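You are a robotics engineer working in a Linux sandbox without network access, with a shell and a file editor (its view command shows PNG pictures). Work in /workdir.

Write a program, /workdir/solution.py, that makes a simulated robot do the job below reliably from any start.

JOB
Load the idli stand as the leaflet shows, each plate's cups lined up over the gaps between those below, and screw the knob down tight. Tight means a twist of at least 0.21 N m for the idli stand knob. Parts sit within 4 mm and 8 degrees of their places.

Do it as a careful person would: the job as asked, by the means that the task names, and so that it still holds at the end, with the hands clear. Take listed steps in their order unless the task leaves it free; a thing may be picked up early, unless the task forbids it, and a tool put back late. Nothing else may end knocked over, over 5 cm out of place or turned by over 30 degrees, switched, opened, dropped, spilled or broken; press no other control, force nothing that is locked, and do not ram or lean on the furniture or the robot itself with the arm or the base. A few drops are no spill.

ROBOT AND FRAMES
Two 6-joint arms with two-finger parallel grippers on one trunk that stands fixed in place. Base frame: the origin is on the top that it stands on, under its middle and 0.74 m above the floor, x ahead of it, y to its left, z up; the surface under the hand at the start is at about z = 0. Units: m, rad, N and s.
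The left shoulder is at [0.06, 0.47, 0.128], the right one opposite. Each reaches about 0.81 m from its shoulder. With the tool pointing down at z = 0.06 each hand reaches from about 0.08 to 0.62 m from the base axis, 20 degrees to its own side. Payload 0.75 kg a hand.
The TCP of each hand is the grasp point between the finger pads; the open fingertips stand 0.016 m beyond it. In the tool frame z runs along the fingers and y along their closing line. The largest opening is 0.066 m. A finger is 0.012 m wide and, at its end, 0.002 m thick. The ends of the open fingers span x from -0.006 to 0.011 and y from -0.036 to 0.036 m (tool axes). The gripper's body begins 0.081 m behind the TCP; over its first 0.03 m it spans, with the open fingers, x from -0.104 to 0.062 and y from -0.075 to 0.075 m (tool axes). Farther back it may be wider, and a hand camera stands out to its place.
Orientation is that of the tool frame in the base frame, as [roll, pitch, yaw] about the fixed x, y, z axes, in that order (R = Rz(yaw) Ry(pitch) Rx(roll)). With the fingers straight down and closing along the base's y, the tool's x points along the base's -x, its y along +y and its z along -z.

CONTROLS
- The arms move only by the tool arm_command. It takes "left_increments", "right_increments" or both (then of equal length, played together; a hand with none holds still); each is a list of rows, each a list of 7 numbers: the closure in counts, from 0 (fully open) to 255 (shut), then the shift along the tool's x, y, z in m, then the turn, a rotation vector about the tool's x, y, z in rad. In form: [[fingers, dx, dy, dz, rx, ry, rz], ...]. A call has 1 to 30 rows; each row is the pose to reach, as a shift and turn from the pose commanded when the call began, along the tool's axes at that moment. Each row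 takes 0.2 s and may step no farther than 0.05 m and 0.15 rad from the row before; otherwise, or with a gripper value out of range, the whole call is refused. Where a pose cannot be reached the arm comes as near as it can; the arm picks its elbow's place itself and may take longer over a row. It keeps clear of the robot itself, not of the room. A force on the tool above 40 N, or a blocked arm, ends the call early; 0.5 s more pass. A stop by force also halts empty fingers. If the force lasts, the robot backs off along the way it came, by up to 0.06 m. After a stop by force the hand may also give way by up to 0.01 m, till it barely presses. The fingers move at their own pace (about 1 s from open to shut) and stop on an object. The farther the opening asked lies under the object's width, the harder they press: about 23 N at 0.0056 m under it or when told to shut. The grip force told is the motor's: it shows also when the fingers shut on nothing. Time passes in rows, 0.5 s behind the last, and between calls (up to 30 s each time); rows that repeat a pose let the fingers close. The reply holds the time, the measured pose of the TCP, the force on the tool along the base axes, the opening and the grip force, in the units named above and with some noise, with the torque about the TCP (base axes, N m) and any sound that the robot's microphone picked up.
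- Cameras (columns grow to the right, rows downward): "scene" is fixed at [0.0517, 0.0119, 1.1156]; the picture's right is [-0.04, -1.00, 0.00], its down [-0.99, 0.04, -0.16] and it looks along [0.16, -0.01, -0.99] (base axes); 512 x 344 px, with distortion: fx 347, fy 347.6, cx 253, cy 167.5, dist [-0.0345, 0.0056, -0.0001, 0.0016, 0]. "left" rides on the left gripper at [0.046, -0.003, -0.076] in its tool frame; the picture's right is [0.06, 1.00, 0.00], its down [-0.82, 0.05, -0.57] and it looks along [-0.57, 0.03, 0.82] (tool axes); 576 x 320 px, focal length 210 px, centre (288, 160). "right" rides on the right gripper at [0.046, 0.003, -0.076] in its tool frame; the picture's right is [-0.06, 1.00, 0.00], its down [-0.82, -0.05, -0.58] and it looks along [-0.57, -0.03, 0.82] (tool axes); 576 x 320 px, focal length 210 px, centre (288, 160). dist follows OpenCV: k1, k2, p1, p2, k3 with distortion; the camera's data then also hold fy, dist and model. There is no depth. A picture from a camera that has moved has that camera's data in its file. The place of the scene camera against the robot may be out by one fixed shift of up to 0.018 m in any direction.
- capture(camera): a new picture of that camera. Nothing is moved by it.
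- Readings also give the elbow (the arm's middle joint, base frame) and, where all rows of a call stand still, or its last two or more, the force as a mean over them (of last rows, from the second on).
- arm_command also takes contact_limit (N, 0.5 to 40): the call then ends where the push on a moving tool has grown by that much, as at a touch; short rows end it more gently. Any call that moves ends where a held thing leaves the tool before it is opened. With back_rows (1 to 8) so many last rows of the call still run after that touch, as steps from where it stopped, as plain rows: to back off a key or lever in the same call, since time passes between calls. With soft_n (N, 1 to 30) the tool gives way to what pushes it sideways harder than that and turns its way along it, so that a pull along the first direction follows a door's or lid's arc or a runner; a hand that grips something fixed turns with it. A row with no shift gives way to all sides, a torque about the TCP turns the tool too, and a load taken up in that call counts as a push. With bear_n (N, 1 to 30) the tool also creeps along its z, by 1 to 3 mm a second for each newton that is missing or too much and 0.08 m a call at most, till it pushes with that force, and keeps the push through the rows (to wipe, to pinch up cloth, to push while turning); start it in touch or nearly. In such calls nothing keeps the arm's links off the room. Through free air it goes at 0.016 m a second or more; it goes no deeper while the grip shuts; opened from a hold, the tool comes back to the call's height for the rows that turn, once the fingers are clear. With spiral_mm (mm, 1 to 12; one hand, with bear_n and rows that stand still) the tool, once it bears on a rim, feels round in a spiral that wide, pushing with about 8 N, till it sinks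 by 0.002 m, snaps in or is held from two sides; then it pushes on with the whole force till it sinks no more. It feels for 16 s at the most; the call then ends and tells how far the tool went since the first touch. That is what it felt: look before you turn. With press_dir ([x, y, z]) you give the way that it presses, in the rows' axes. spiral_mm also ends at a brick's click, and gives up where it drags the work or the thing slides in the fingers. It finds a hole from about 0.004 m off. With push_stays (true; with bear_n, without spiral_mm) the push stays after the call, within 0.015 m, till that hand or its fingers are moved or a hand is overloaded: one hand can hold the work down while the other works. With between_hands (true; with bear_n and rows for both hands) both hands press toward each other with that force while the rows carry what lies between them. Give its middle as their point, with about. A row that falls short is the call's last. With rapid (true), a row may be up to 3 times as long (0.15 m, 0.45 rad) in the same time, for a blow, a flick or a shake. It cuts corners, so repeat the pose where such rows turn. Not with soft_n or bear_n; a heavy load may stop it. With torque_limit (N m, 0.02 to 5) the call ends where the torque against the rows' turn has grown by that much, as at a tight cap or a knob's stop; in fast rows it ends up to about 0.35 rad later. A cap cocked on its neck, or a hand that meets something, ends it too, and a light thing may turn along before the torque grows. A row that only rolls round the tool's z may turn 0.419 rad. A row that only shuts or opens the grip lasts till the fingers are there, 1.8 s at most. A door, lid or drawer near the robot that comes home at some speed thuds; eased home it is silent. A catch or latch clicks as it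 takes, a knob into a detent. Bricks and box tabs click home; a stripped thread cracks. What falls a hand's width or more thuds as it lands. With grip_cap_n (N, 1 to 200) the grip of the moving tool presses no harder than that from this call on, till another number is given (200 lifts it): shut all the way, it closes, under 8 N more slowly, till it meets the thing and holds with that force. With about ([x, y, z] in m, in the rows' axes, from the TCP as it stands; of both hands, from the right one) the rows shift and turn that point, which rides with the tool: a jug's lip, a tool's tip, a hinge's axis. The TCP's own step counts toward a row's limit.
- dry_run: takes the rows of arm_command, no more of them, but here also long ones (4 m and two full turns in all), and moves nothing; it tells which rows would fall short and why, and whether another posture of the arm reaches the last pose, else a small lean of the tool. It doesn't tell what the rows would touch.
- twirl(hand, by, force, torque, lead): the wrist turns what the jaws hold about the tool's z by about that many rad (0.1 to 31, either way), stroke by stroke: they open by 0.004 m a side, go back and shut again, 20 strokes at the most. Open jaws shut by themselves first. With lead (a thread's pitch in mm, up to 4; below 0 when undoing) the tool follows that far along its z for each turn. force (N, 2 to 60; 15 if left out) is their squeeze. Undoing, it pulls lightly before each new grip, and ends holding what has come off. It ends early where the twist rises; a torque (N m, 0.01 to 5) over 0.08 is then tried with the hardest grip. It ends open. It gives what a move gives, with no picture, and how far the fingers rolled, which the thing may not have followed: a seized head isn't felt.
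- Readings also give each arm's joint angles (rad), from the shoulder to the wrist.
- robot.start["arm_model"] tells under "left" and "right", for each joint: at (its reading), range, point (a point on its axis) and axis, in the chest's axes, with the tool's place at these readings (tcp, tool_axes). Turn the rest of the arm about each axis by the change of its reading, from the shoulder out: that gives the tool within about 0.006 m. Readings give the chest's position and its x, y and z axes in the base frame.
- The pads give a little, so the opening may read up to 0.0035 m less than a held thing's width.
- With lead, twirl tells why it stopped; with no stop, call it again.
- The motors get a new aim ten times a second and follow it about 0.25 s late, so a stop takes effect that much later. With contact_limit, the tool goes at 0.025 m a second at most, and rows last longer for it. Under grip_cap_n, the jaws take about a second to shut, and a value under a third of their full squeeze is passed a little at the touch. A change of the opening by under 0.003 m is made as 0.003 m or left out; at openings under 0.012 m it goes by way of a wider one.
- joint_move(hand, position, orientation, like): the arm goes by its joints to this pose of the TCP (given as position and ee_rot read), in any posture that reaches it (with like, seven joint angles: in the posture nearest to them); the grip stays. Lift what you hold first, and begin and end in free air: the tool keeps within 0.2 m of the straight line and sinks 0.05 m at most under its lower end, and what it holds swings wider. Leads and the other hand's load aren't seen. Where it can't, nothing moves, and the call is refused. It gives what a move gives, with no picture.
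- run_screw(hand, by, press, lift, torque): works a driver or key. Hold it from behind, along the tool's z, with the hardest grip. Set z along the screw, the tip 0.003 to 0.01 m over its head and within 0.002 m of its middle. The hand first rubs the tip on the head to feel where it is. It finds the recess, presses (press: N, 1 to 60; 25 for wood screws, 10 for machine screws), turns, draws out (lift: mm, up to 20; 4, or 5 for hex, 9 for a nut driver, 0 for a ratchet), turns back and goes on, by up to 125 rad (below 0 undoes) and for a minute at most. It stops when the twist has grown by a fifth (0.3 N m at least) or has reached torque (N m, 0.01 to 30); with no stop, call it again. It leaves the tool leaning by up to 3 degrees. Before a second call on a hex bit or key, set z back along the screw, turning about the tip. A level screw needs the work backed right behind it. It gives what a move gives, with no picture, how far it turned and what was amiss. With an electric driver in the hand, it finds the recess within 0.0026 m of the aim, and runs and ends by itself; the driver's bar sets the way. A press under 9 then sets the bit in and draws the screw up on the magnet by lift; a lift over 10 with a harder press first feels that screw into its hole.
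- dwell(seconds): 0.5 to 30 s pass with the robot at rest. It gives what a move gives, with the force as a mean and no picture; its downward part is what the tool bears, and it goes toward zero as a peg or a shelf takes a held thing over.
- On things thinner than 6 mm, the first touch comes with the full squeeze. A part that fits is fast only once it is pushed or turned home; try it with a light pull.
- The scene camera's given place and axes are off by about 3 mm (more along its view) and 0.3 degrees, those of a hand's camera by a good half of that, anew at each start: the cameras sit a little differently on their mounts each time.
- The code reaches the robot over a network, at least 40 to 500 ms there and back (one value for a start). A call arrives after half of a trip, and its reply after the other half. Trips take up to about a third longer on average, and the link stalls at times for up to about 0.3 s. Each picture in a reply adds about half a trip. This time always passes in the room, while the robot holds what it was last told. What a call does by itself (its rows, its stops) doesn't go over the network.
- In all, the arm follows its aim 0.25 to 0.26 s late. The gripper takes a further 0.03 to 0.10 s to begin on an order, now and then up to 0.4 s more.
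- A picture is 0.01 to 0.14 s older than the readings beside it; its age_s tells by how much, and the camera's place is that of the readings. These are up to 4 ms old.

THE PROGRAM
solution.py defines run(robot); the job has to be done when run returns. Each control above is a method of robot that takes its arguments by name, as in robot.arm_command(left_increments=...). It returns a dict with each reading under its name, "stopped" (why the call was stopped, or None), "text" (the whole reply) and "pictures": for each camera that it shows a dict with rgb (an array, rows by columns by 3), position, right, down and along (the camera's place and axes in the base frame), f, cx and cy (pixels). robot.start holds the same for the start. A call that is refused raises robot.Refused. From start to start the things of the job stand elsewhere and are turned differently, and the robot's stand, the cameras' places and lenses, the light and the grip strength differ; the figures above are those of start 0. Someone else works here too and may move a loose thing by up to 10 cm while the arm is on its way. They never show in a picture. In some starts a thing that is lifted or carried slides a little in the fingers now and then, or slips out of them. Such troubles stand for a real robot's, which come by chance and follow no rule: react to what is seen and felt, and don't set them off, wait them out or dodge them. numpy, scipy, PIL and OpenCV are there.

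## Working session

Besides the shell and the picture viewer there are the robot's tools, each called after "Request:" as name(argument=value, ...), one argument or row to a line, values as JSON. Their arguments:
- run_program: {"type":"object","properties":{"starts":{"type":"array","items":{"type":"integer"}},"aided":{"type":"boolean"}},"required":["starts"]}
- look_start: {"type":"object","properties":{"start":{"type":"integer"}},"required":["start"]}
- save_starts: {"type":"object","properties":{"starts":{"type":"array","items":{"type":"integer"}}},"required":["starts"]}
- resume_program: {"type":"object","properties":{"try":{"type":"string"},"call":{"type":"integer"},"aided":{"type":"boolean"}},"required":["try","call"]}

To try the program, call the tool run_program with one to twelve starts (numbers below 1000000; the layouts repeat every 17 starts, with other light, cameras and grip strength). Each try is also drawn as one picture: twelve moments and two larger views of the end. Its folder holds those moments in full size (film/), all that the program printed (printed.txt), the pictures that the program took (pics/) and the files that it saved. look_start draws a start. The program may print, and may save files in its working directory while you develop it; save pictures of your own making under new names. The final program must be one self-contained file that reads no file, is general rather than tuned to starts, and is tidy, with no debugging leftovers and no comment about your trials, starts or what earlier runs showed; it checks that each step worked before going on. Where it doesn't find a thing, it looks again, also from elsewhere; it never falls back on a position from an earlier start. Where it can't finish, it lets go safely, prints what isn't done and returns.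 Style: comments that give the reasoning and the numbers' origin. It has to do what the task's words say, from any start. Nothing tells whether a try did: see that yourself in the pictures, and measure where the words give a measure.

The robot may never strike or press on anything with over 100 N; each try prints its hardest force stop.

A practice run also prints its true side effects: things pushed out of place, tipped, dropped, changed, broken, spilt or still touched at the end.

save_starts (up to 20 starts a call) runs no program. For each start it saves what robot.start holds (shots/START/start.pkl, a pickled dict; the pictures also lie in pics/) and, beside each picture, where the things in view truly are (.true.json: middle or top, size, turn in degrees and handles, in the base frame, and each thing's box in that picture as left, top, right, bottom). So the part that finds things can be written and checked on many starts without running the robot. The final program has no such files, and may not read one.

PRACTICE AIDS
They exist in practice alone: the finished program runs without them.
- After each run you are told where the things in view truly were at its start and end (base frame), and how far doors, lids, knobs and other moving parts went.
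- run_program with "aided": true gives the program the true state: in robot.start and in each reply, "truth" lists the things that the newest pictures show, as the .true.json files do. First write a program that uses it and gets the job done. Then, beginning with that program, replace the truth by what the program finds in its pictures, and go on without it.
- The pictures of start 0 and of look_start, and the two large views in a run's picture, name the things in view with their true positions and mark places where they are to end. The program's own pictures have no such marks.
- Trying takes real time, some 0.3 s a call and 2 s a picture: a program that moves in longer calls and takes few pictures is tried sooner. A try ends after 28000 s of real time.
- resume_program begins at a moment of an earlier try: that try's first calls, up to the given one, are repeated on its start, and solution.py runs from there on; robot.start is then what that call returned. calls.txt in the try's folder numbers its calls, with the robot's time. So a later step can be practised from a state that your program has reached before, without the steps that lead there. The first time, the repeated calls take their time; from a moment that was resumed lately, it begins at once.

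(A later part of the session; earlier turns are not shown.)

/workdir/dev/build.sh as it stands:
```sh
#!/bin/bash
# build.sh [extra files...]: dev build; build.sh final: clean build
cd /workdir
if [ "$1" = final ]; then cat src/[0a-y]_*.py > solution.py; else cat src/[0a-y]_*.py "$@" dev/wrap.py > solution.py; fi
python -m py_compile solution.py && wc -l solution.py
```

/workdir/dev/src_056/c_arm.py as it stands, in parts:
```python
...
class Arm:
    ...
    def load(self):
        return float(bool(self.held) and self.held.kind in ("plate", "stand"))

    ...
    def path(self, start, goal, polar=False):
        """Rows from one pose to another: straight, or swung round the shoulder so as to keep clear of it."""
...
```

```bash
cd /workdir; cat src/b_see.py
```

```text
# ----------------------------------------------------------------- pictures
# Corners of one finger in the tool frame: x, distance outward from its pad, z.
FINGER = np.array([[-4.5, 0, 16.5], [8, 0, 16.5], [-4.5, 3, 16.5], [8, 3, 16.5], [29, 0, -50], [27, 16, -45],
                   [-18, 0, -66], [-18, 25, -66], [36, 0, -66], [36, 25, -60]]) * MM


class View:
    """One picture of a hand camera, with the pose that the motors read for it."""

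    def __init__(self, picture, side, chain, width, load):
        self.side, self.load = side, load
        self.read = camera_pose(picture) @ inverse(chain.mount)
        self.focal = picture["f"]
        self.centre = np.array([picture["cx"], picture["cy"]]) - 0.5
        # The square root evens out the grain between dark and bright areas.
        self.colour = cv2.GaussianBlur(np.sqrt(picture["rgb"].astype(np.float32) / 255), (0, 0), 0.6)
        self.gray = self.colour.mean(axis=2)
        self.red = 2 * (self.colour[..., 0] - self.colour[..., 1])
        self.free = np.zeros(self.gray.shape, np.uint8)
        self.free[3:-3, 3:-3] = 1
        for sign in (-1, 1):
            corners = (FINGER + [0, width / 2, 0]) * [1, sign, 1]
            pixels = self.project(carry(inverse(chain.mount), corners)).astype(np.int32)
            cv2.fillConvexPoly(self.free, cv2.convexHull(pixels), 0)
        self.free = cv2.erode(self.free, np.ones((7, 7), np.uint8))
        self.blinds = []     # discs that hide what is behind them: (pose in the camera's frame, radius)

    def project(self, points):
        pixels = points[..., :2] / np.maximum(points[..., 2:], 5 * MM) * self.focal + self.centre
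        return np.clip(pixels, -1e4, 1e4)

    def sees(self, points):
        pixels = self.project(points)
        seen = (points[..., 2] > 0.02) & (sample(self.free, pixels, cv2.INTER_NEAREST) > 0)
        for disc, radius in self.blinds:
            middle, normal = disc[:3, 3], disc[:3, 2]
            share = (middle @ normal) / (points @ normal + 1e-9)
            inside = np.linalg.norm(points * share[..., None] - middle, axis=-1) < radius
            seen &= ~(inside & (share > 0) & (share < 1) & (abs((points - middle) @ normal) > 6 * MM))
        return seen


def sample(image, pixels, how=cv2.INTER_LINEAR):
    grid = pixels.astype(np.float32).reshape(-1, pixels.shape[-2], 2)
    return cv2.remap(image, grid, None, how).reshape(pixels.shape[:-1] + image.shape[2:])


def outline(thing, eye, focal):
    """Points on the edges that a part shows to an eye: rows of place, direction, outward direction, polarity.

    Polarity 1 means brighter inside, -1 darker inside, 0 either way.
    """
    kind, covered, mounted, rows = thing.kind, thing.covered, thing.mounted, []

    def circle(radius, z, polarity, half=0, at=(0, 0, 0)):
        to_eye = eye - at - UP * z
        count = int(np.clip(2 * np.pi * radius * focal / np.linalg.norm(to_eye) / 3.5, 10, 56))
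        out = unit(np.arctan2(to_eye[1], to_eye[0]) + (np.arange(count) + 0.5) * 2 * np.pi / count)
        out = out[half * (out @ to_eye - radius) >= 0]      # half: 1 the near side, -1 the far side
        rows.append(np.column_stack([out * radius + at + UP * z, np.cross(UP, out), out, np.full(len(out), polarity)]))

    def flanks(radius, low, high, polarity):
        away = np.hypot(eye[0], eye[1])
        if away < 2 * radius or high <= low:
            return
        count = int(np.clip((high - low) * away * focal / np.sum((eye - UP * high) ** 2) / 3.5, 2, 24))
        for sign in (-1, 1):
            out = unit(np.arctan2(eye[1], eye[0]) + sign * np.arccos(radius / away))
            rows.append(np.array([[*(out * radius + UP * z), *UP, *out, polarity]
                                  for z in np.linspace(low, high, count)]))

    def bore(top):
        circle(BORE + CHAMFER, top, -1, 1)
        if not mounted:
            circle(BORE, top - CHAMFER, -1, -1)

    radius, top = RADIUS[kind], HEIGHT[kind]
    close = np.linalg.norm(eye - UP * top) < 0.2     # from farther off the small edges blur into each other
    if thing.tilt or thing.doubtful and kind == "knob":
        # Its silhouette: what of its profile's circles and flanks does not have the part itself behind it.
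        profile = PROFILE[kind][kind == "knob":]     # brass shows only against the red
        for (radius, z), (next_radius, next_z) in zip(profile, np.roll(profile, -1, axis=0)):
            circle(radius, z, 1)
            if radius == next_radius:
                flanks(radius, z + 2 * MM, next_z - 2 * MM, 1)
        if kind == "knob" and eye[2] > top:
            circle(*profile[-1], 0, 1)
        elif kind == "knob" and eye[2] < 0:
            circle(*profile[0], -1, 1)
            circle(*PROFILE[kind][0], -1, -1)
        edges = np.vstack(rows)
        rays = edges[:, :3] + np.linspace(-0.03, 0.03, 61)[:, None, None] * (eye - edges[:, :3]) / np.linalg.norm(eye)
        solid = np.interp(rays[..., 2], *PROFILE[kind].T[::-1], 0, 0) - 0.3 * MM
        backed = np.any(np.hypot(rays[..., 0], rays[..., 1]) < solid, axis=0)
        return edges[close & (backed == (edges[:, 9] < 1))]
    if kind == "plate":
        for cup in unit(np.arange(4) * QUARTER):
            circle(CUP_RADIUS, SHEET, 1, at=cup * CUP_RING)
        circle(radius, SHEET, 1, -1)
        if close and not covered:
            bore(top)
            circle(HUB_RADIUS, top, 0, -1)
            flanks(HUB_RADIUS, SHEET + 2 * MM, top - 2 * MM, 0)
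    elif kind == "stand":
        if covered < 40 * MM:
            circle(radius, FOOT, 1)
        flanks(THREAD_RADIUS, max(covered, top - THREAD_LENGTH) + MM, top - 2 * MM, 0)
        flanks(ROD_RADIUS, max(covered + 6 * MM, top - 0.07), top - THREAD_LENGTH - 3 * MM, 0)
    elif kind == "knob":
        # Eight lobes; this is their mean radius, and that of the flat top.
        circle(14.55 * MM, top - 1.5 * MM, 1, -1)
        circle(15.05 * MM, 9.5 * MM, 1, 1)
        flanks(15.8 * MM, 11 * MM, top - 4 * MM, 1)
    elif not covered:
        # Steel is brighter than the table, but may be darker than a plate behind it.
        if close or not mounted:
            circle(radius, top, not mounted, -1)
            circle(radius - 0.2 * MM, top, not mounted, 1)
        if close:
            bore(top)
            flanks(radius, 2 * MM, top - 2 * MM, 0)
            circle(radius, 0, 0, 1)
    return np.vstack(rows) if rows else np.zeros((0, 10))


class Contour:
    """A part's outline laid over a picture, for a pose given in the camera's frame."""

    def __init__(self, view, thing, pose):
        self.view, self.kind, self.pose = view, thing.kind, pose
        self.image = view.red if thing.kind == "knob" else view.gray
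        rows = outline(thing, inverse(pose)[:3, 3], view.focal)
        self.total = len(rows)
        self.rows = rows[view.sees(carry(pose, rows[:, :3]))] if len(rows) else rows
        self.support = 0.0     # the share of these points that have found an edge
        self.needed = 0.4 if thing.kind == "stand" else 0.5
        # The knob's lobes stand a millimetre out of the circle that is taken for it. In pixels:
        self.rough = (thing.kind == "knob") * round(2 * MM * view.focal / np.linalg.norm(pose[:3, 3])) / 2
        if thing.kind == "plate" and np.linalg.norm(pose[:3, 3]) < 0.17:
            self.needed = 0.3     # from so near, the glare of the cups' walls reverses many edges

    def lay(self, motion):
        """Pixels, outward normals, and the pixels moved along those per unit of twist."""
        pose = self.pose @ twist(motion)
        points = carry(pose, self.rows[:, :3])
        pixels = self.view.project(points)
        along, out = (self.view.project(points + 1e-5 * directions @ pose[:3, :3].T) - pixels
                      for directions in (self.rows[:, 3:6], self.rows[:, 6:9]))
        normals = along[:, ::-1] * [1, -1] / (np.linalg.norm(along, axis=1, keepdims=True) + 1e-12)
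        normals *= np.sign(np.sum(normals * out, axis=1, keepdims=True))
        slope = np.column_stack([normals, -np.sum(normals * points[:, :2], axis=1) / points[:, 2]])
        slope = slope * self.view.focal / points[:, 2:] @ pose[:3, :3]
        return pixels, normals, np.hstack([slope, np.cross(self.rows[:, :3], slope)])

    def steps(self, pixels, normals, half):
        """Brightness step across each edge point, signed so that the expected one is positive."""
        step = sample(self.image, pixels - half * normals) - sample(self.image, pixels + half * normals)
        return np.where(self.rows[:, 9] == 0, abs(step), step * self.rows[:, 9])

    def search(self, prior):
        """The yaw and the shift in pixels at which most of the outline meets an edge, given the twist's covariance."""
        slopes, yaws = self.lay(np.zeros(6))[2], [0.0]
        if self.kind == "plate":
            # Steps of 0.04 rad move a cup by under 2 mm.
            yaws = 0.04 * np.array(sorted(range(-5, 6), key=abs)[:1 + 2 * int(2.5 * np.sqrt(prior[5, 5]) / 0.04)])
        reach = np.clip(2.5 * np.sqrt(np.einsum("ni,ij,nj->n", slopes, prior, slopes).max()), 2, 28)
        ticks = np.arange(-np.ceil(reach), np.ceil(reach) + 1)
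        shifts = np.stack(np.meshgrid(ticks, ticks), -1).reshape(-1, 1, 2)
        found = []
        for yaw in yaws:
            pixels, normals, _ = self.lay(np.eye(6)[5] * yaw)
            # Capped, so that one glaring edge cannot outvote many faint ones.
            scores = np.tanh(self.steps(pixels + shifts, normals, 1.2) / 0.1).mean(axis=1)
            scores -= 0.1 * np.sum(shifts[:, 0] ** 2, axis=1) / reach ** 2
            found.append((yaw, shifts[scores.argmax(), 0], scores.max()))
        return max(found, key=lambda option: option[2])[:2]

    def edges(self, pixels, normals, reach):
        """Distance along each normal to the best edge within `reach` pixels, and whether there is one."""
        ticks = np.arange(-reach - 0.5, reach + 0.6, 0.5)
        steps = self.steps(pixels + ticks[:, None, None] * normals, normals, 0.8)
        peaks = (steps[1:-1] >= steps[:-2]) & (steps[1:-1] > steps[2:]) & (steps[1:-1] > 0.018)
        rank = peaks * np.sqrt(abs(steps[1:-1])) * np.exp(-(ticks[1:-1, None] / reach) ** 2)
        best, index = rank.argmax(axis=0) + 1, np.arange(len(pixels))
        before, peak, after = (steps[best + k, index] for k in (-1, 0, 1))
        fine = np.clip(0.25 * (before - after) / np.minimum(before - 2 * peak + after, -1e-6), -0.25, 0.25)
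        return ticks[best] + fine, rank.max(axis=0) > 0


def align(contours, prior):
    """Twists that bring the contours onto the picture's edges, given their joint covariance.

    Returns the twists and their covariance, and leaves with each contour the
    share of its points that found an edge.
    """
    count = len(contours)
    motion, stiffness = np.zeros((count, 6)), np.linalg.inv(prior)
    motion[:, 5], shifts = zip(*(contour.search(prior[6 * k:6 * k + 6, 6 * k:6 * k + 6])
                                 for k, contour in enumerate(contours)))
    for reach, tolerance in ((3, 2.0), (3, 1.2), (2, 0.8), (2, 0.7), (1.5, 0.7)):
        targets = []
        for k, contour in enumerate(contours):
            pixels, normals, _ = contour.lay(motion[k])
            distance, found = contour.edges(pixels + shifts[k], normals, reach + contour.rough)
            targets.append((pixels + shifts[k] + normals * distance[:, None], found))
            contour.support = np.mean(found & (abs(distance) < 1.0 + contour.rough))
        for step in range(3):
            information, pull = stiffness.copy(), -stiffness @ motion.ravel()
            for k, (contour, (target, found)) in enumerate(zip(contours, targets)):
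                pixels, normals, slopes = contour.lay(motion[k])
                miss = np.sum((target - pixels) * normals, axis=1)
                # One pixel per point: three times the scatter, as the errors along an edge go together.
                scale = tolerance + contour.rough + (0 if step else np.linalg.norm(shifts[k]))
                weight = found / (1 + (miss / scale) ** 2)
                if contour.kind == "knob":
                    weight = weight / 4
                information[6 * k:6 * k + 6, 6 * k:6 * k + 6] += slopes.T @ (slopes * weight[:, None])
                pull[6 * k:6 * k + 6] += slopes.T @ (weight * miss)
            motion += np.linalg.solve(information, pull).reshape(count, 6)
        shifts = np.zeros((count, 2))
    return motion.ravel(), np.linalg.inv(information)


def refit(view, thing, pose, tool):
    """A held part's pose in the camera's frame, found from its last one, and the share of its outline that fits.

    `tool` is given in that frame too.
    """
    view.blinds = []
    # A knob's outline is much the same at any small tilt, and its lobes make it a poor gauge of distance.
    # So its height in the fingers, which tells whether it is on the rod, is changed only on good evidence.
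    tilts = thing.kind != "knob"
    usual = np.repeat([1.2 * MM, 0.02], 3) if tilts else np.array([1.2 * MM, 1.2 * MM, 0.4 * MM, 0.001, 0.001, 0.001])

    def fit(start, spreads):
        for spread in spreads:
            contour = Contour(view, thing, start)
            if len(contour.rows) < 8:
                return 0.0, start
            start = start @ twist(align([contour], np.diag(usual * spread) ** 2)[0])
        return contour.support, start

    near = fit(pose, (1.0, 0.5))
    # It may have slid along the pads, or swung between them. A wide search can be misled, so it has to win clearly.
    pads = tool @ frame(UP * 8 * MM)
    starts = [pads @ spin(1, swing * DEG) @ inverse(pads) @ pose for swing in ((0, -7, 7, -15, 15) if tilts else (0,))]
    far = max((fit(start, (3.0, 1.0, 0.5)) for start in starts), key=lambda option: option[0])
    return far if far[0] > near[0] + 0.15 else near


# ---------------------------------------------------------------- the world
class Thing:
    def __init__(self, kind, index):
        self.kind, self.index = kind, index     # index: where its x, y, z and yaw stand in the state
        self.covered = 0.0                      # other parts hide its rod or its hub up to this height
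        self.mounted = False                    # whether the rod passes through its bore
        self.tilt = 0.0                         # if it has toppled: toward its yaw
        self.doubtful = False                   # whether it takes a close look to tell that
        self.hemmed = False                     # whether the stand keeps the hands from it
        self.misses = 0                         # pictures in a row that should have shown it and didn't


class World:
    """Kalman filter over both arms' error terms and the places of the things.

    The read pose of a hand is degrees off, but in a way that a few constant
    terms describe. Every picture of things of known size on the flat table
    refines those terms along with the places.
    """

    def __init__(self, chains):
        self.chains, size = chains, len(Chain.SPREAD)
        self.terms = {side: slice(k * size, (k + 1) * size) for k, side in enumerate(chains)}
        self.mean = np.zeros(size * len(chains))
        self.cov = np.diag(np.tile(Chain.SPREAD, len(chains)) ** 2)
        self.things = []

    def add(self, kind, place, spread, on=None):
        self.things.append(Thing(kind, len(self.mean)))
        self.mean, self.cov = np.pad(self.mean, (0, 4)), np.pad(self.cov, (0, 4))
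        self.put(self.things[-1], place, spread, on)
        return self.things[-1]

    def put(self, thing, place, spread, on=None):
        """Sets a thing's x, y, z and yaw anew; with `on`, its x and y go with those of that thing."""
        own = slice(thing.index, thing.index + 4)
        keep = np.eye(len(self.mean))
        keep[own] = 0
        if on:
            keep[thing.index:thing.index + 2, on.index:on.index + 2] = np.eye(2)
        self.mean[own] = place
        self.cov = keep @ self.cov @ keep.T
        self.cov[own, own] += np.diag(np.square(spread))

    def loosen(self, things, spread):
        """Allows for the things having moved, together, by about this x, y, z and yaw."""
        for axis, amount in enumerate(spread):
            where = [thing.index + axis for thing in things]
            self.cov[np.ix_(where, where)] += amount ** 2

    def place(self, thing):
        return self.mean[thing.index:thing.index + 3].copy()

    def yaw(self, thing):
        return self.mean[thing.index + 3]

    def foot(self, thing):
        return upright(self.place(thing), self.yaw(thing))

    def pose(self, thing):
        return self.foot(thing) @ resting(thing.kind, thing.tilt)

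    def turn_to(self, thing, yaw):
        self.mean[thing.index + 3] = yaw

    def all(self, kind):
        return [thing for thing in self.things if thing.kind == kind]

    def apart(self, thing, place):
        return np.linalg.norm((self.place(thing) - place)[:2])

    def true(self, side, read, load):
        return self.chains[side].true(read, self.mean[self.terms[side]], load)

    def camera(self, view):
        return self.true(view.side, view.read, view.load)[1]

    def observe(self, view, things):
        """Takes in a picture. Returns the things that it confirms, and those that it should show but doesn't."""
        _, camera, by_term = self.true(view.side, view.read, view.load)
        missed, entries = [], []
        for thing in things:
            pose = inverse(camera) @ self.pose(thing)
            contour = Contour(view, thing, pose)
            height = (camera[2, 3] - self.place(thing)[2] - SHEET) / np.linalg.norm(pose[:3, 3])
            # Far or grazing views add bias rather than knowledge.
            fair = thing.kind == "stand" or height > 0.2 and len(contour.rows) >= 0.3 * contour.total
            if fair and len(contour.rows) >= 8 and np.linalg.norm(pose[:3, 3]) < 0.6:
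                entries.append((thing, contour))
        while entries:
            gain = np.zeros((6 * len(entries), len(self.mean)))
            by_camera = np.vstack([-adjoint(inverse(contour.pose)) for _, contour in entries])
            gain[:, self.terms[view.side]] = by_camera @ adjoint(inverse(camera)) @ by_term
            for k, (thing, _) in enumerate(entries):
                by_place = adjoint(inverse(self.pose(thing)) @ frame(self.place(thing)))
                gain[6 * k:6 * k + 6, thing.index:thing.index + 4] = by_place[:, [0, 1, 2, 5]]
            # What the terms leave unexplained in a camera's pose, and the bias of one outline's fit.
            stray = np.diag(np.repeat([0.25 * MM, 0.0012], 3) ** 2)
            bias = np.diag(np.tile(np.repeat([0.2 * MM, 0.002], 3), len(entries)) ** 2)
            prior = gain @ self.cov @ gain.T + by_camera @ stray @ by_camera.T + bias
            motion, posterior = align([contour for _, contour in entries], prior)
            worst = min(entries, key=lambda entry: entry[1].support - entry[1].needed)
            if worst[1].support < worst[1].needed:
                entries.remove(worst)
                missed.append(worst[0])
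                continue
            blend = np.linalg.solve(prior, gain @ self.cov).T
            self.mean = self.mean + blend @ motion
            self.cov = self.cov - blend @ (prior - posterior) @ blend.T
            self.cov = (self.cov + self.cov.T) / 2
            break
        return [thing for thing, _ in entries], missed
```

```bash
cd /workdir; dev/build.sh; cat dev/x12.py | head -60
```

```text
1922 solution.py
def pick_state(robot,pat):
    import glob
    for f in sorted(glob.glob(pat)):
        try: job=restore(robot,open(f,'rb').read())
        except Exception: continue
        if any(np.allclose(a.reply['left_position']+a.reply['right_position'],robot.start['left_position']+robot.start['right_position'],atol=3e-4) and abs(a.reply['time']-robot.start['time'])<1 for a in job.arms): return job
def run(robot):
    job=pick_state(robot,'/workdir/runs/0[35]*/state_*advance.pkl')
    for k,v in dict(barred=[],astray=set(),bearing=False).items(): job.__dict__.setdefault(k,v)
    knob=job.loose('knob')[0]; way=job.way_to_seat(knob,9); arm=way.arm
    job.take(knob,way); job.lift(arm); out=[]
    for k in range(8):
        try:
            at=job.thread(arm); job.try_knob(arm,at); res='ok'
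        except Mishap as m: res=str(m)
        T={KIND.get(t['name']):t for t in ST['truth']}; t=T['knob']
        out.append(f"{res} est{arm.part[2,3]*1e3:.1f} z{t['foot_top_z'][0]} t{t['tilt']} st{T['stand']['centre'][:2]}t{T['stand']['tilt']}"); L('RESULT',k,out[-1])
        if res!='ok': break
        if k==7: job.stacked(knob,0.); arm.held=None; job.screw_down(arm); break
        arm.roll(-1.6); arm.held.mounted=False; arm.step(shifted(arm.tool,UP*.012)); arm.rise()
    print('\n'.join(out))
```

Request:
run_program(
  starts=[267,269,250,264,266],
  aided=true,
)

```text
start 267: the program ran to its end; ended at 1141 s after 837 calls; force stops 0; side effects: none; picture: runs/058_start267/film.png
truly, at the start (base frame, m): idli stand middle [0.32, -0.059, 0.081], turned -89.0 degrees; plate spacer middle [0.15, -0.059, 0.009], turned -93.0 degrees; filled idli plate middle [0.382, 0.145, 0.014], turned -82.0 degrees; plate spacer middle [0.392, -0.424, 0.009], turned -46.0 degrees; filled idli plate middle [0.4, -0.245, 0.014], turned -104.0 degrees; plate spacer middle [0.268, -0.191, 0.009], turned -157.0 degrees; filled idli plate middle [0.207, 0.312, 0.014], turned -80.0 degrees; plate spacer middle [0.151, -0.117, 0.009], turned -168.0 degrees; filled idli plate middle [0.273, -0.426, 0.014], turned -91.0 degrees; locking collar middle [0.231, 0.099, 0.005], turned -111.0 degrees; idli stand knob middle [0.184, -0.003, 0.013], turned -83.0 degrees; idli stand leaflet middle [0.609, -0.06, 0.133], turned -90.0 degrees
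truly, at the end (base frame, m): idli stand middle [0.318, -0.058, 0.081], turned -94.0 degrees; filled idli plate middle [0.318, -0.058, 0.062], turned -141.0 degrees; filled idli plate middle [0.318, -0.058, 0.03], turned 174.0 degrees; filled idli plate middle [0.317, -0.058, 0.126], turned 38.0 degrees; filled idli plate middle [0.318, -0.057, 0.094], turned 173.0 degrees; locking collar middle [0.317, -0.058, 0.144], turned -136.0 degrees; idli stand knob middle [0.318, -0.058, 0.162], turned 158.0 degrees
The stand is loaded and the knob is tight.
calls 837 t 1141.0 level 10 tight True

start 269: the program ran to its end; ended at 1526 s after 1007 calls; force stops 0; side effects: none; picture: runs/058_start269/film.png
truly, at the start (base frame, m): idli stand middle [0.346, 0.045, 0.081], turned -84.0 degrees; plate spacer middle [0.202, 0.057, 0.009], turned -74.0 degrees; filled idli plate middle [0.369, 0.217, 0.014], turned -94.0 degrees; plate spacer middle [0.137, 0.095, 0.009], turned 14.0 degrees; filled idli plate middle [0.376, -0.137, 0.014], turned -85.0 degrees; plate spacer middle [0.104, -0.063, 0.009], turned 106.0 degrees; filled idli plate middle [0.271, 0.438, 0.014], turned -129.0 degrees; plate spacer middle [0.186, -0.098, 0.009], turned 27.0 degrees; filled idli plate middle [0.145, -0.273, 0.014], turned 35.0 degrees; locking collar middle [0.242, 0.257, 0.005], turned 125.0 degrees; idli stand knob middle [0.145, 0.022, 0.013], turned -110.0 degrees; idli stand leaflet middle [0.615, 0.022, 0.133], turned -90.0 degrees
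truly, at the end (base frame, m): idli stand middle [0.338, 0.055, 0.081], turned -87.0 degrees; filled idli plate middle [0.337, 0.054, 0.03], turned -4.0 degrees; filled idli plate middle [0.337, 0.055, 0.062], turned -139.0 degrees; filled idli plate middle [0.337, 0.055, 0.126], turned -49.0 degrees; filled idli plate middle [0.337, 0.054, 0.094], turned 86.0 degrees; locking collar middle [0.337, 0.055, 0.144], turned 91.0 degrees; idli stand knob middle [0.338, 0.054, 0.162], turned -129.0 degrees
Trying again: the left arm stopped: stopped in row 8 (left hand): the held thing left the tool; the commanded pose is now the measured one.
The stand is loaded and the knob is tight.
calls 1007 t 1525.9 level 10 tight True

start 250: the program ran to its end; ended at 1182 s after 809 calls; force stops 0; side effects: none; picture: runs/058_start250/film.png
truly, at the start (base frame, m): idli stand middle [0.32, -0.059, 0.081], turned -89.0 degrees; plate spacer middle [0.15, -0.059, 0.009], turned -93.0 degrees; filled idli plate middle [0.382, 0.145, 0.014], turned -82.0 degrees; plate spacer middle [0.392, -0.424, 0.009], turned -46.0 degrees; filled idli plate middle [0.4, -0.245, 0.014], turned -104.0 degrees; plate spacer middle [0.268, -0.191, 0.009], turned -157.0 degrees; filled idli plate middle [0.207, 0.312, 0.014], turned -80.0 degrees; plate spacer middle [0.151, -0.117, 0.009], turned -168.0 degrees; filled idli plate middle [0.273, -0.426, 0.014], turned -91.0 degrees; locking collar middle [0.231, 0.099, 0.005], turned -111.0 degrees; idli stand knob middle [0.184, -0.003, 0.013], turned -83.0 degrees; idli stand leaflet middle [0.609, -0.06, 0.133], turned -90.0 degrees
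truly, at the end (base frame, m): idli stand middle [0.317, -0.06, 0.081], turned -99.0 degrees; filled idli plate middle [0.318, -0.06, 0.062], turned -145.0 degrees; filled idli plate middle [0.317, -0.06, 0.03], turned 171.0 degrees; filled idli plate middle [0.317, -0.06, 0.126], turned 35.0 degrees; filled idli plate middle [0.317, -0.061, 0.094], turned 170.0 degrees; locking collar middle [0.317, -0.06, 0.144], turned -151.0 degrees; idli stand knob middle [0.317, -0.06, 0.162], turned -135.0 degrees
Trying again: the spacer is not where it was seen.
The stand is loaded and the knob is tight.
calls 809 t 1182.3 level 10 tight True

start 264: the program ran to its end; ended at 1138 s after 729 calls; force stops 0; side effects: none; picture: runs/058_start264/film.png
truly, at the start (base frame, m): idli stand middle [0.37, 0.023, 0.081], turned -165.0 degrees; plate spacer middle [0.087, 0.125, 0.009], turned 164.0 degrees; filled idli plate middle [0.4, 0.225, 0.014], turned -82.0 degrees; plate spacer middle [0.193, 0.061, 0.009], turned 72.0 degrees; filled idli plate middle [0.34, -0.17, 0.014], turned 163.0 degrees; plate spacer middle [0.237, 0.11, 0.009], turned 142.0 degrees; filled idli plate middle [0.253, 0.405, 0.014], turned -64.0 degrees; plate spacer middle [0.194, -0.066, 0.009], turned 87.0 degrees; filled idli plate middle [0.366, -0.413, 0.014], turned 64.0 degrees; locking collar middle [0.241, 0.064, 0.005], turned 160.0 degrees; idli stand knob middle [0.192, 0.001, 0.013], turned -96.0 degrees; idli stand leaflet middle [0.609, 0.033, 0.133], turned -89.0 degrees
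truly, at the end (base frame, m): idli stand middle [0.346, 0.06, 0.081], turned -169.0 degrees; filled idli plate middle [0.345, 0.06, 0.03], turned -3.0 degrees; filled idli plate middle [0.346, 0.06, 0.062], turned -138.0 degrees; filled idli plate middle [0.346, 0.059, 0.094], turned -3.0 degrees; filled idli plate middle [0.345, 0.06, 0.126], turned 43.0 degrees; locking collar middle [0.345, 0.06, 0.144], turned 107.0 degrees; idli stand knob middle [0.346, 0.06, 0.162], turned 78.0 degrees
The stand is loaded and the knob is tight.
calls 729 t 1138.2 level 10 tight True

start 266: the program ran to its end; ended at 1264 s after 863 calls; force stops 0; side effects: none; picture: runs/058_start266/film.png
truly, at the start (base frame, m): idli stand middle [0.313, -0.067, 0.081], turned -88.0 degrees; plate spacer middle [0.113, -0.152, 0.009], turned -160.0 degrees; filled idli plate middle [0.384, 0.113, 0.014], turned -90.0 degrees; plate spacer middle [0.153, 0.001, 0.009], turned 37.0 degrees; filled idli plate middle [0.359, -0.247, 0.014], turned -97.0 degrees; plate spacer middle [0.258, 0.068, 0.009], turned -159.0 degrees; filled idli plate middle [0.381, 0.348, 0.014], turned -135.0 degrees; plate spacer middle [0.101, -0.34, 0.009], turned -166.0 degrees; filled idli plate middle [0.273, -0.395, 0.014], turned -87.0 degrees; locking collar middle [0.189, 0.071, 0.005], turned -158.0 degrees; idli stand knob middle [0.135, -0.055, 0.013], turned -76.0 degrees; idli stand leaflet middle [0.614, -0.048, 0.133], turned -91.0 degrees
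truly, at the end (base frame, m): idli stand middle [0.303, -0.066, 0.081], turned -89.0 degrees; filled idli plate middle [0.302, -0.066, 0.062], turned -46.0 degrees; filled idli plate middle [0.303, -0.065, 0.03], turned 178.0 degrees; filled idli plate middle [0.302, -0.065, 0.126], turned 132.0 degrees; filled idli plate middle [0.303, -0.065, 0.094], turned 178.0 degrees; locking collar middle [0.303, -0.066, 0.144], turned -153.0 degrees; idli stand knob middle [0.303, -0.066, 0.162], turned 135.0 degrees
Trying again: the spacer is not where it was seen.
The stand is loaded and the knob is tight.
calls 863 t 1264.4 level 10 tight True
```

```bash
cd /workdir; dev/build.sh final; md5sum solution.py; for r in 058_start267 058_start250; do echo == $r; awk '/TAKE 8 /{p=1} p{print} /TAKE 9|SCREW/{if(p)exit}' runs/$r/trace.txt | grep -v -E "STATE|TRUTH" | cut -c1-230 | head -48; done
```

```text
1794 solution.py
b6c29438d1ffb7583d73902e9bd88485  solution.py
== 058_start267
[503 721] TAKE 8 left collar [239.94 100.48  -0.07] heading -30 lean 32 merit 0.97
[504 724]  move l [238.11 101.54 225.  ] miss [-1.19 -1.05  2.27] q [-1.33  0.1   1.6   0.48  1.1  -0.97] 
[505 724]  watch r dtool [ 0. -0.  0.] seen pl*88 missed 
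[506 727]  move l [238.11 101.54  64.98] miss [-0.15 -1.25  2.16] q [-1.32  0.31  1.93  0.75  0.64 -1.36] 
[507 727]  look l dtool [ 0.07 -0.07  0.13] seen co78 missed 
[508 728]   step l z 42.0 miss [-0.51 -1.32  1.05] [-0.24  0.22  0.1 ] F [-0.4 -1.3  5.5] w 42.0 
[509 729]   step l z 32.0 miss [-0.45 -0.66  1.3 ] [-0.43  0.1  -0.05] F [ 0.3 -2.2  4.6] w 42.0 
[510 729]  look l dtool [-0.14 -0.05  0.17] seen co90 missed 
[511 731]   step l z 25.9 miss [-0.96 -0.2   0.67] [-0.31  0.06 -0.13] F [-0.8 -0.9  5.3] w 42.0 
[512 732]   step l z 22.4 miss [-0.28 -0.19  0.11] [ 0.01  0.14 -0.09] F [-1.9 -0.8  5.4] w 42.0 
[513 733]   step l z 19.9 miss [ 0.34 -0.37  0.91] [-0.07  0.19 -0.14] F [-0.5 -1.   5.7] w 42.0 
[514 735]  fingers l 0.000 w 26.4 f 33.0
[515 736]   step l z 32.2 miss [-1.54  0.31  1.32] [-0.3   0.13  0.16] F [  0.7   0.6 -11.3] w 26.4 <collar [0.231, 0.101] z0.013 y-110.0 t0>
[516 737]  move l [238.66 101.34  52.24] miss [-1.93  0.54  0.93] q [-1.32  0.33  1.95  0.79  0.6  -1.4 ] <collar [0.23, 0.101] z0.033 y-111.0 t0>
[517 737]  look l dtool [0. 0. 0.] seen  missed 
[517 737]  grip collar d [1.94 1.12 0.29] [-0.11  0.37 -0.  ] support 0.82 n 72 in tool [ 8.35  1.9  18.41] axis [-0.53  0.01 -0.85] w 26.4 tilt 0.6 <collar [0.23, 0.101] z0.033 y-111.0 t0>
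[518 740]  move l [236.73 101.87 225.  ] miss [-1.59  0.21  2.53] q [-1.33  0.1   1.6   0.47  1.1  -0.96] <collar [0.228, 0.101] z0.207 y-111.0 t0>
[518 740] THREAD 8
[519 743]  move l [270.49  41.52 225.  ] miss [-0.71 -0.57  0.6 ] q [-1.16  0.25  1.43  0.11  0.93 -0.16] <collar [0.262, 0.04] z0.205 y-140.0 t0>
[520 743]  look l dtool [0. 0. 0.] seen  missed 
[520 743]  grip collar d [ 0.6  -0.32 -0.48] [-0.21 -0.12 -0.  ] support 0.68 n 71 in tool [ 8.03  1.92 19.18] axis [-0.53  0.01 -0.85] w 26.4 tilt 0.5 <collar [0.262, 0.04] z0.205 y-140.0 t0>
[521 743]  watch r dtool [ 0.01 -0.01  0.01] seen pl*86 missed 
[522 746]  move l [324.44 -53.65 225.  ] miss [-0.23  0.81 -2.54] q [-1.13  0.64  0.88  0.08  1.1  -0.12] <collar [0.316, -0.054] z0.202 y-140.0 t0>
[523 748]   step l z 196.5 miss [ 0.9   0.46 -1.19] [ 0.19 -0.04  0.02] F [ 0.4 -2.   5.9] w 26.4 <collar [0.318, -0.054] z0.174 y-140.0 t1>
[524 748]  look l dtool [-0.02  0.04  0.02] seen pl*74 missed 
[524 748]  grip collar d [ 0.14 -0.07 -0.1 ] [ 0.21 -0.34  0.  ] support 0.76 n 71 in tool [ 7.93  1.93 19.4 ] axis [-0.53  0.   -0.85] w 26.4 tilt 0.5 <collar [0.318, -0.054] z0.174 y-140.0 t1>
[525 749]   step l z 191.7 miss [-0.86 -0.81 -2.63] [-0.21  0.36  0.23] F [ 1.7 -3.9  5.6] w 26.4 <collar [0.316, -0.056] z0.168 y-140.0 t1>
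[526 750]   step l z 187.7 miss [-0.65 -0.05 -2.87] [0.04 0.39 0.19] F [-0.1 -0.9  3.1] w 26.4 <collar [0.316, -0.055] z0.164 y-140.0 t1>
[527 750]  look l dtool [-0.01  0.01 -0.  ] seen pl*76 missed 
[527 750]  grip collar d [-0.11  0.02  0.05] [ 0.17 -0.12  0.  ] support 0.73 n 71 in tool [ 7.98  1.9  19.31] axis [-0.53 -0.   -0.85] w 26.4 tilt 0.2 <collar [0.316, -0.055] z0.164 y-140.0 t1>
[528 752]   step l z 185.6 miss [-0.38 -0.02 -1.33] [0.02 0.14 0.2 ] F [ 1.4 -4.6  5.1] w 26.4 <collar [0.316, -0.055] z0.163 y-140.0 t1>
[529 753]   step l z 182.6 miss [ 0.44 -0.11  0.48] [-0.07  0.08  0.27] F [ 1.3 -4.   5.5] w 26.4 <collar [0.317, -0.055] z0.162 y-140.0 t0>
[530 754]   step l z 179.6 miss [ 1.   -1.28  2.53] [-0.47 -0.05  0.18] F [ 3.5 -6.9  7.7] w 26.4 <collar [0.318, -0.056] z0.161 y-140.0 t0>
[531 755]   step l z 179.6 miss [ 0.99 -1.37  2.32] [-0.47 -0.15  0.24] F [-0.5  3.4  2. ] w 26.4 <collar [0.318, -0.056] z0.161 y-140.0 t0>
[532 756]   step l z 179.6 miss [ 0.89 -1.28  2.21] [-0.47 -0.15  0.25] F [  5.8 -10.7   9. ] w 26.1 <collar [0.318, -0.056] z0.161 y-140.0 t1>
[533 758]  move l [324.72 -53.39 194.63] miss [-0.95  0.37 -4.33] q [-1.13  0.65  0.97  0.08  1.02 -0.12] <collar [0.316, -0.054] z0.169 y-140.0 t2>
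[534 758]  look l dtool [0.02 0.   0.01] seen pl*84 missed 
[534 758]  grip collar d [-0.15  0.24  0.42] [-0.72 -1.92  0.  ] support 0.71 n 70 in tool [ 7.98  2.01 18.82] axis [-0.5  -0.01 -0.87] w 26.1 tilt 1.5 <collar [0.316, -0.054] z0.169 y-140.0 t2>
[535 759]   step l z 191.3 miss [-2.13  0.19 -1.91] [ 0.13  0.13 -0.22] F [-9.3 17.2 -6.4] w 26.1 <collar [0.314, -0.053] z0.169 y-140.0 t1>
[536 760]   step l z 187.3 miss [-0.69 -0.8   0.2 ] [ 0.03  0.06 -0.2 ] F [-7.6 13.3 -2.1] w 26.1 <collar [0.315, -0.054] z0.167 y-140.0 t1>
[537 760]  look l dtool [-0.    0.01  0.  ] seen pl*81 missed 
[537 760]  grip collar d [ 0.21 -0.09 -0.19] [-0.69 -0.74  0.  ] support 0.72 n 69 in tool [ 7.87  2.05 19.11] axis [-0.48 -0.   -0.88] w 26.1 tilt 1.0 <collar [0.315, -0.054] z0.167 y-140.0 t1>
[538 762]   step l z 185.5 miss [-0.43 -0.22 -0.23] [-0.14  0.26  0.09] F [-9.1 17.6 -5.6] w 26.1 <collar [0.316, -0.053] z0.164 y-140.0 t0>
[539 763]   step l z 182.5 miss [-0.   -0.62  0.27] [-0.24  0.2   0.11] F [ 0.9 -3.4  8.9] w 26.1 <collar [0.316, -0.054] z0.162 y-140.0 t0>
[540 764]   step l z 179.5 miss [-0.07 -1.52  1.91] [-0.49  0.16  0.02] F [  5.7 -10.2  11.9] w 25.2 <collar [0.316, -0.054] z0.157 y-132.0 t12>
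[541 765]   step l z 179.5 miss [ 0.23 -1.51  1.79] [-0.46  0.   -0.01] F [ 2.9 -9.7 11.7] w 25.2 <collar [0.316, -0.054] z0.157 y-132.0 t13>
[542 766]   step l z 179.5 miss [ 0.54 -1.39  1.7 ] [-0.61 -0.2  -0.05] F [  4.1 -12.7  14.5] w 24.9 <collar [0.316, -0.054] z0.157 y-131.0 t14>
[543 768]  move l [324.07 -52.18 194.55] miss [ 0.78  0.32 -1.09] q [-1.13  0.68  0.89  0.07  1.11 -0.11] <collar [0.317, -0.052] z0.169 y-131.0 t13>
== 058_start250
[500 775] TAKE 8 left collar [238.34  98.96  -0.03] heading -30 lean 32 merit 0.97
[501 778]  move l [236.51 100.02 225.  ] miss [-1.15 -1.24  2.48] q [-1.33  0.11  1.58  0.48  1.11 -0.97] 
[502 778]  watch r dtool [ 0.    0.04 -0.04] seen pl*80 missed 
[503 781]  move l [236.51 100.02  65.02] miss [ 0.41 -1.67  1.35] q [-1.32  0.31  1.92  0.74  0.64 -1.35] 
[504 781]  look l dtool [ 0.02 -0.12  0.16] seen co85 missed 
[505 783]   step l z 42.0 miss [-0.15 -2.23  0.29] [-0.33  0.25 -0.22] F [ 0.3 -2.6  4.9] w 42.0 
[506 784]   step l z 42.0 miss [ 0.91 -0.66 -0.51] [-0.13 -0.1  -0.17] F [ 0.5 -2.1  3. ] w 42.0 
[507 786]   step l z 32.0 miss [-0.02 -0.71  1.44] [-0.2   0.22  0.11] F [ 0.  -1.2  6. ] w 42.0 
[508 786]  look l dtool [-0.13 -0.08  0.15] seen co84 missed 
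[509 787]   step l z 26.0 miss [-0.42 -0.61  1.12] [-0.17  0.23  0.13] F [-0.1 -2.1  5.4] w 42.0 
[510 788]   step l z 22.5 miss [ 0.55 -0.36  0.1 ] [-0.21 -0.18 -0.03] F [ 0.6 -2.2  6.5] w 42.0 
[511 789]   step l z 20.0 miss [-0.19  0.15 -0.14] [-0.03 -0.07  0.1 ] F [0.3 0.1 4.1] w 42.0 
[512 791]  fingers l 0.000 w 26.4 f 30.9
[513 792]   step l z 31.6 miss [-0.43 -1.49  0.67] [-0.08  0.14  0.16] F [ 1.2  0.  -8.8] w 26.4 <collar [0.23, 0.097] z0.013 y-110.0 t0>
[514 794]  move l [236.06 100.44  51.55] miss [-1.05 -0.61  0.52] q [-1.33  0.34  1.94  0.79  0.61 -1.41] <collar [0.23, 0.097] z0.033 y-111.0 t0>
[515 794]  look l dtool [0. 0. 0.] seen  missed 
[515 794]  grip collar d [-0.5 -1.1 -0.1] [ 0.38  0.43 -0.  ] support 0.88 n 73 in tool [ 8.04 -1.3  18.22] axis [-0.54  0.   -0.84] w 26.4 tilt 0.6 <collar [0.23, 0.097] z0.033 y-111.0 t0>
[516 797]  move l [235.01  99.83 225.  ] miss [-1.39 -0.96  1.06] q [-1.33  0.11  1.59  0.48  1.1  -0.97] <collar [0.228, 0.096] z0.206 y-111.0 t0>
[516 797] THREAD 8
[517 800]  move l [272.28  40.75 225.  ] miss [-0.53  0.02  0.22] q [-1.15  0.25  1.43  0.1   0.93 -0.16] <collar [0.266, 0.037] z0.205 y-140.0 t1>
[518 800]  look l dtool [0.03 0.03 0.02] seen pl*83 missed 
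[518 800]  grip collar d [ 0.78 -0.29 -0.46] [ 0.05 -0.58 -0.  ] support 0.72 n 74 in tool [ 7.6  -1.19 19.06] axis [-0.53 -0.   -0.85] w 26.4 tilt 0.8 <collar [0.266, 0.037] z0.205 y-140.0 t1>
[519 800]  watch r dtool [ 0.    0.02 -0.02] seen pl*80(0.9) missed 
[520 803]  move l [326.69 -54.22 225.  ] miss [-0.04 -0.96 -2.92] q [-1.13  0.66  0.83  0.08  1.12 -0.12] <collar [0.32, -0.059] z0.202 y-140.0 t0>
[521 804]   step l z 196.2 miss [ 0.98 -0.08 -6.  ] [ 0.35  0.5  -0.02] F [  8.3 -20.8   4.1] w 26.4 <collar [0.321, -0.058] z0.171 y-140.0 t1>
[522 804]  look l dtool [-0.01 -0.02 -0.01] seen pl*75 missed 
[522 804]  grip collar d [ 0.11 -0.15 -0.21] [-0.15  0.11  0.  ] support 0.81 n 74 in tool [ 7.56 -1.24 19.31] axis [-0.53 -0.   -0.85] w 26.4 tilt 0.7 <collar [0.321, -0.058] z0.171 y-140.0 t1>
[523 806]   step l z 191.4 miss [ 2.14 -0.03 -3.04] [ 0.31  0.3  -0.03] F [ 10.7 -21.5   3.9] w 26.4 <collar [0.323, -0.058] z0.169 y-140.0 t0>
[524 807]   step l z 187.4 miss [ 1.45 -0.34 -0.93] [ 0.21  0.24 -0.01] F [  9.5 -19.5   4.3] w 26.4 <collar [0.322, -0.058] z0.167 y-140.0 t0>
[525 807]  look l dtool [-0.01 -0.01 -0.01] seen pl*72 missed 
[525 807]  grip collar d [ 0.04 -0.03 -0.04] [-0.1 -0.1 -0. ] support 0.77 n 74 in tool [ 7.53 -1.22 19.36] axis [-0.53 -0.   -0.85] w 26.4 tilt 0.2 <collar [0.322, -0.058] z0.167 y-140.0 t0>
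[526 809]   step l z 185.4 miss [-0.24  0.32 -1.35] [ 0.22 -0.21  0.05] F [ 10.8 -20.7   2.8] w 26.4 <collar [0.32, -0.057] z0.164 y-140.0 t1>
[527 810]   step l z 182.4 miss [-1.59 -1.08  1.25] [-0.24  0.21  0.11] F [  9.2 -19.3   3.4] w 26.4 <collar [0.319, -0.059] z0.164 y-140.0 t0>
[528 811]   step l z 179.4 miss [-0.84 -0.78  1.97] [-0.39  0.23  0.08] F [  8.7 -18.9   3.7] w 26.4 <collar [0.319, -0.058] z0.162 y-140.0 t0>
[529 812]   step l z 179.4 miss [-0.74 -0.58  2.07] [-0.39  0.22  0.08] F [  6.8 -17.2   1.7] w 26.4 <collar [0.319, -0.058] z0.162 y-140.0 t0>
[530 814]   step l z 179.4 miss [-0.73 -0.18  0.87] [-0.39  0.22  0.09] F [-4.3  6.   4.8] w 26.4 <collar [0.319, -0.058] z0.161 y-140.0 t0>
[531 815]   step l z 175.4 miss [-0.24 -0.94 -3.63] [0.18 0.06 0.03] F [ 0.4 -3.   6.9] w 26.4 <collar [0.32, -0.059] z0.152 y-140.0 t0>
[531 815] SEAT 8
[532 816]   step l z 164.9 miss [-0.78 -0.87 -0.92] [-0.01 -0.06  0.04] F [ 0.7 -3.4  6.8] w 26.4 <collar [0.32, -0.059] z0.144 y-140.0 t0>
[533 816]  look l dtool [0.01 0.04 0.02] seen st42 pl*55 missed 
[533 816]  grip collar d [ 0.13 -0.09 -0.39] [ 0.06  0.62 -0.  ] support 0.87 n 67 in tool [ 7.59 -1.27 19.81] axis [-0.54  0.   -0.84] w 26.4 tilt 0.6 <collar [0.32, -0.059] z0.144 y-140.0 t0>
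[534 818]   step l z 163.3 miss [-0.83 -1.26 -2.75] [0.02 0.46 0.19] F [  8.5 -20.1  -2. ] w 26.4 <collar [0.319, -0.059] z0.141 y-140.0 t0>
[535 819]   step l z 161.3 miss [-0.85 -1.26 -0.46] [0.03 0.36 0.25] F [  9.9 -22.1  -0.7] w 26.4 <collar [0.32, -0.059] z0.141 y-140.0 t0>
[536 820]  fingers l 0.042 w 42.3 f 0.0
[537 822]  move l [327.55 -52.66 187.4 ] miss [ 1.13  0.36 -6.13] q [-1.13  0.65  0.99  0.09  0.98 -0.14] 
[538 824]  fingers l 0.066 w 66.0 f 0.1
[539 824]  look l dtool [-0.01 -0.    0.04] seen st62 pl*74 co*68 missed 
[540 825]  move l [328.97 -52.39 225.  ] miss [ 0.53  0.54 -2.62] q [-1.13  0.66  0.84  0.09  1.12 -0.13] 
```

```bash
cd /workdir; awk '$2>760 && $2<1100' runs/056_start250/calls.txt | head -0; python - <<'E'
import json,glob,os,numpy as np
run='056_start250'
fs=sorted(glob.glob(f'/workdir/runs/{run}/pics/*.json'),key=lambda f:int(os.path.basename(f).split('_')[0]))
fs=[f for f in fs if not os.path.basename(f).startswith('000')]
caps=[l.split()[:2] for l in open(f'/workdir/runs/{run}/calls.txt') if 'capture' in l]
for f,(n,t) in zip(fs,caps):
    j=json.load(open(f))
    if 930<float(t)<1080 and 'left' in f: print(n,t,os.path.basename(f),j['position'],j['along'])
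E
```

```text
605 936.9 658_left.json [0.2794, 0.0051, 0.2292] [0.504, -0.7476, -0.4325]
608 939.6 661_left.json [0.2765, 0.0031, 0.224] [0.5049, -0.7506, -0.4262]
623 957.3 676_left.json [0.2776, 0.0035, 0.2369] [0.5074, -0.7526, -0.4197]
626 960.0 679_left.json [0.2824, 0.0063, 0.2268] [0.5051, -0.7538, -0.4203]
640 976.2 693_left.json [0.2823, 0.0069, 0.2306] [0.5056, -0.7459, -0.4336]
643 978.9 697_left.json [0.282, 0.0018, 0.2264] [0.5077, -0.7498, -0.4243]
661 1000.0 715_left.json [0.2808, 0.0023, 0.209] [0.5054, -0.7598, -0.4091]
665 1004.0 719_left.json [0.2819, 0.0009, 0.2097] [0.5026, -0.7574, -0.4169]
669 1007.9 723_left.json [0.2818, 0.0013, 0.2093] [0.5015, -0.757, -0.4188]
673 1011.9 727_left.json [0.2824, 0.0017, 0.2091] [0.4985, -0.7585, -0.4199]
680 1028.7 734_left.json [0.1492, 0.4307, 0.3774] [0.563, -0.1032, -0.82]
682 1031.3 737_left.json [0.2826, 0.41, 0.366] [0.3242, 0.0929, -0.9414]
684 1035.5 739_left.json [0.2717, 0.1996, 0.3633] [0.3604, -0.0215, -0.9325]
686 1038.8 741_left.json [0.1663, 0.2307, 0.3767] [0.4375, -0.3689, -0.82]
688 1042.4 743_left.json [0.1457, 0.2217, 0.3666] [0.0915, -0.3057, -0.9477]
690 1046.6 745_left.json [0.1993, 0.2915, 0.3226] [0.5915, -0.4772, -0.6499]
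```

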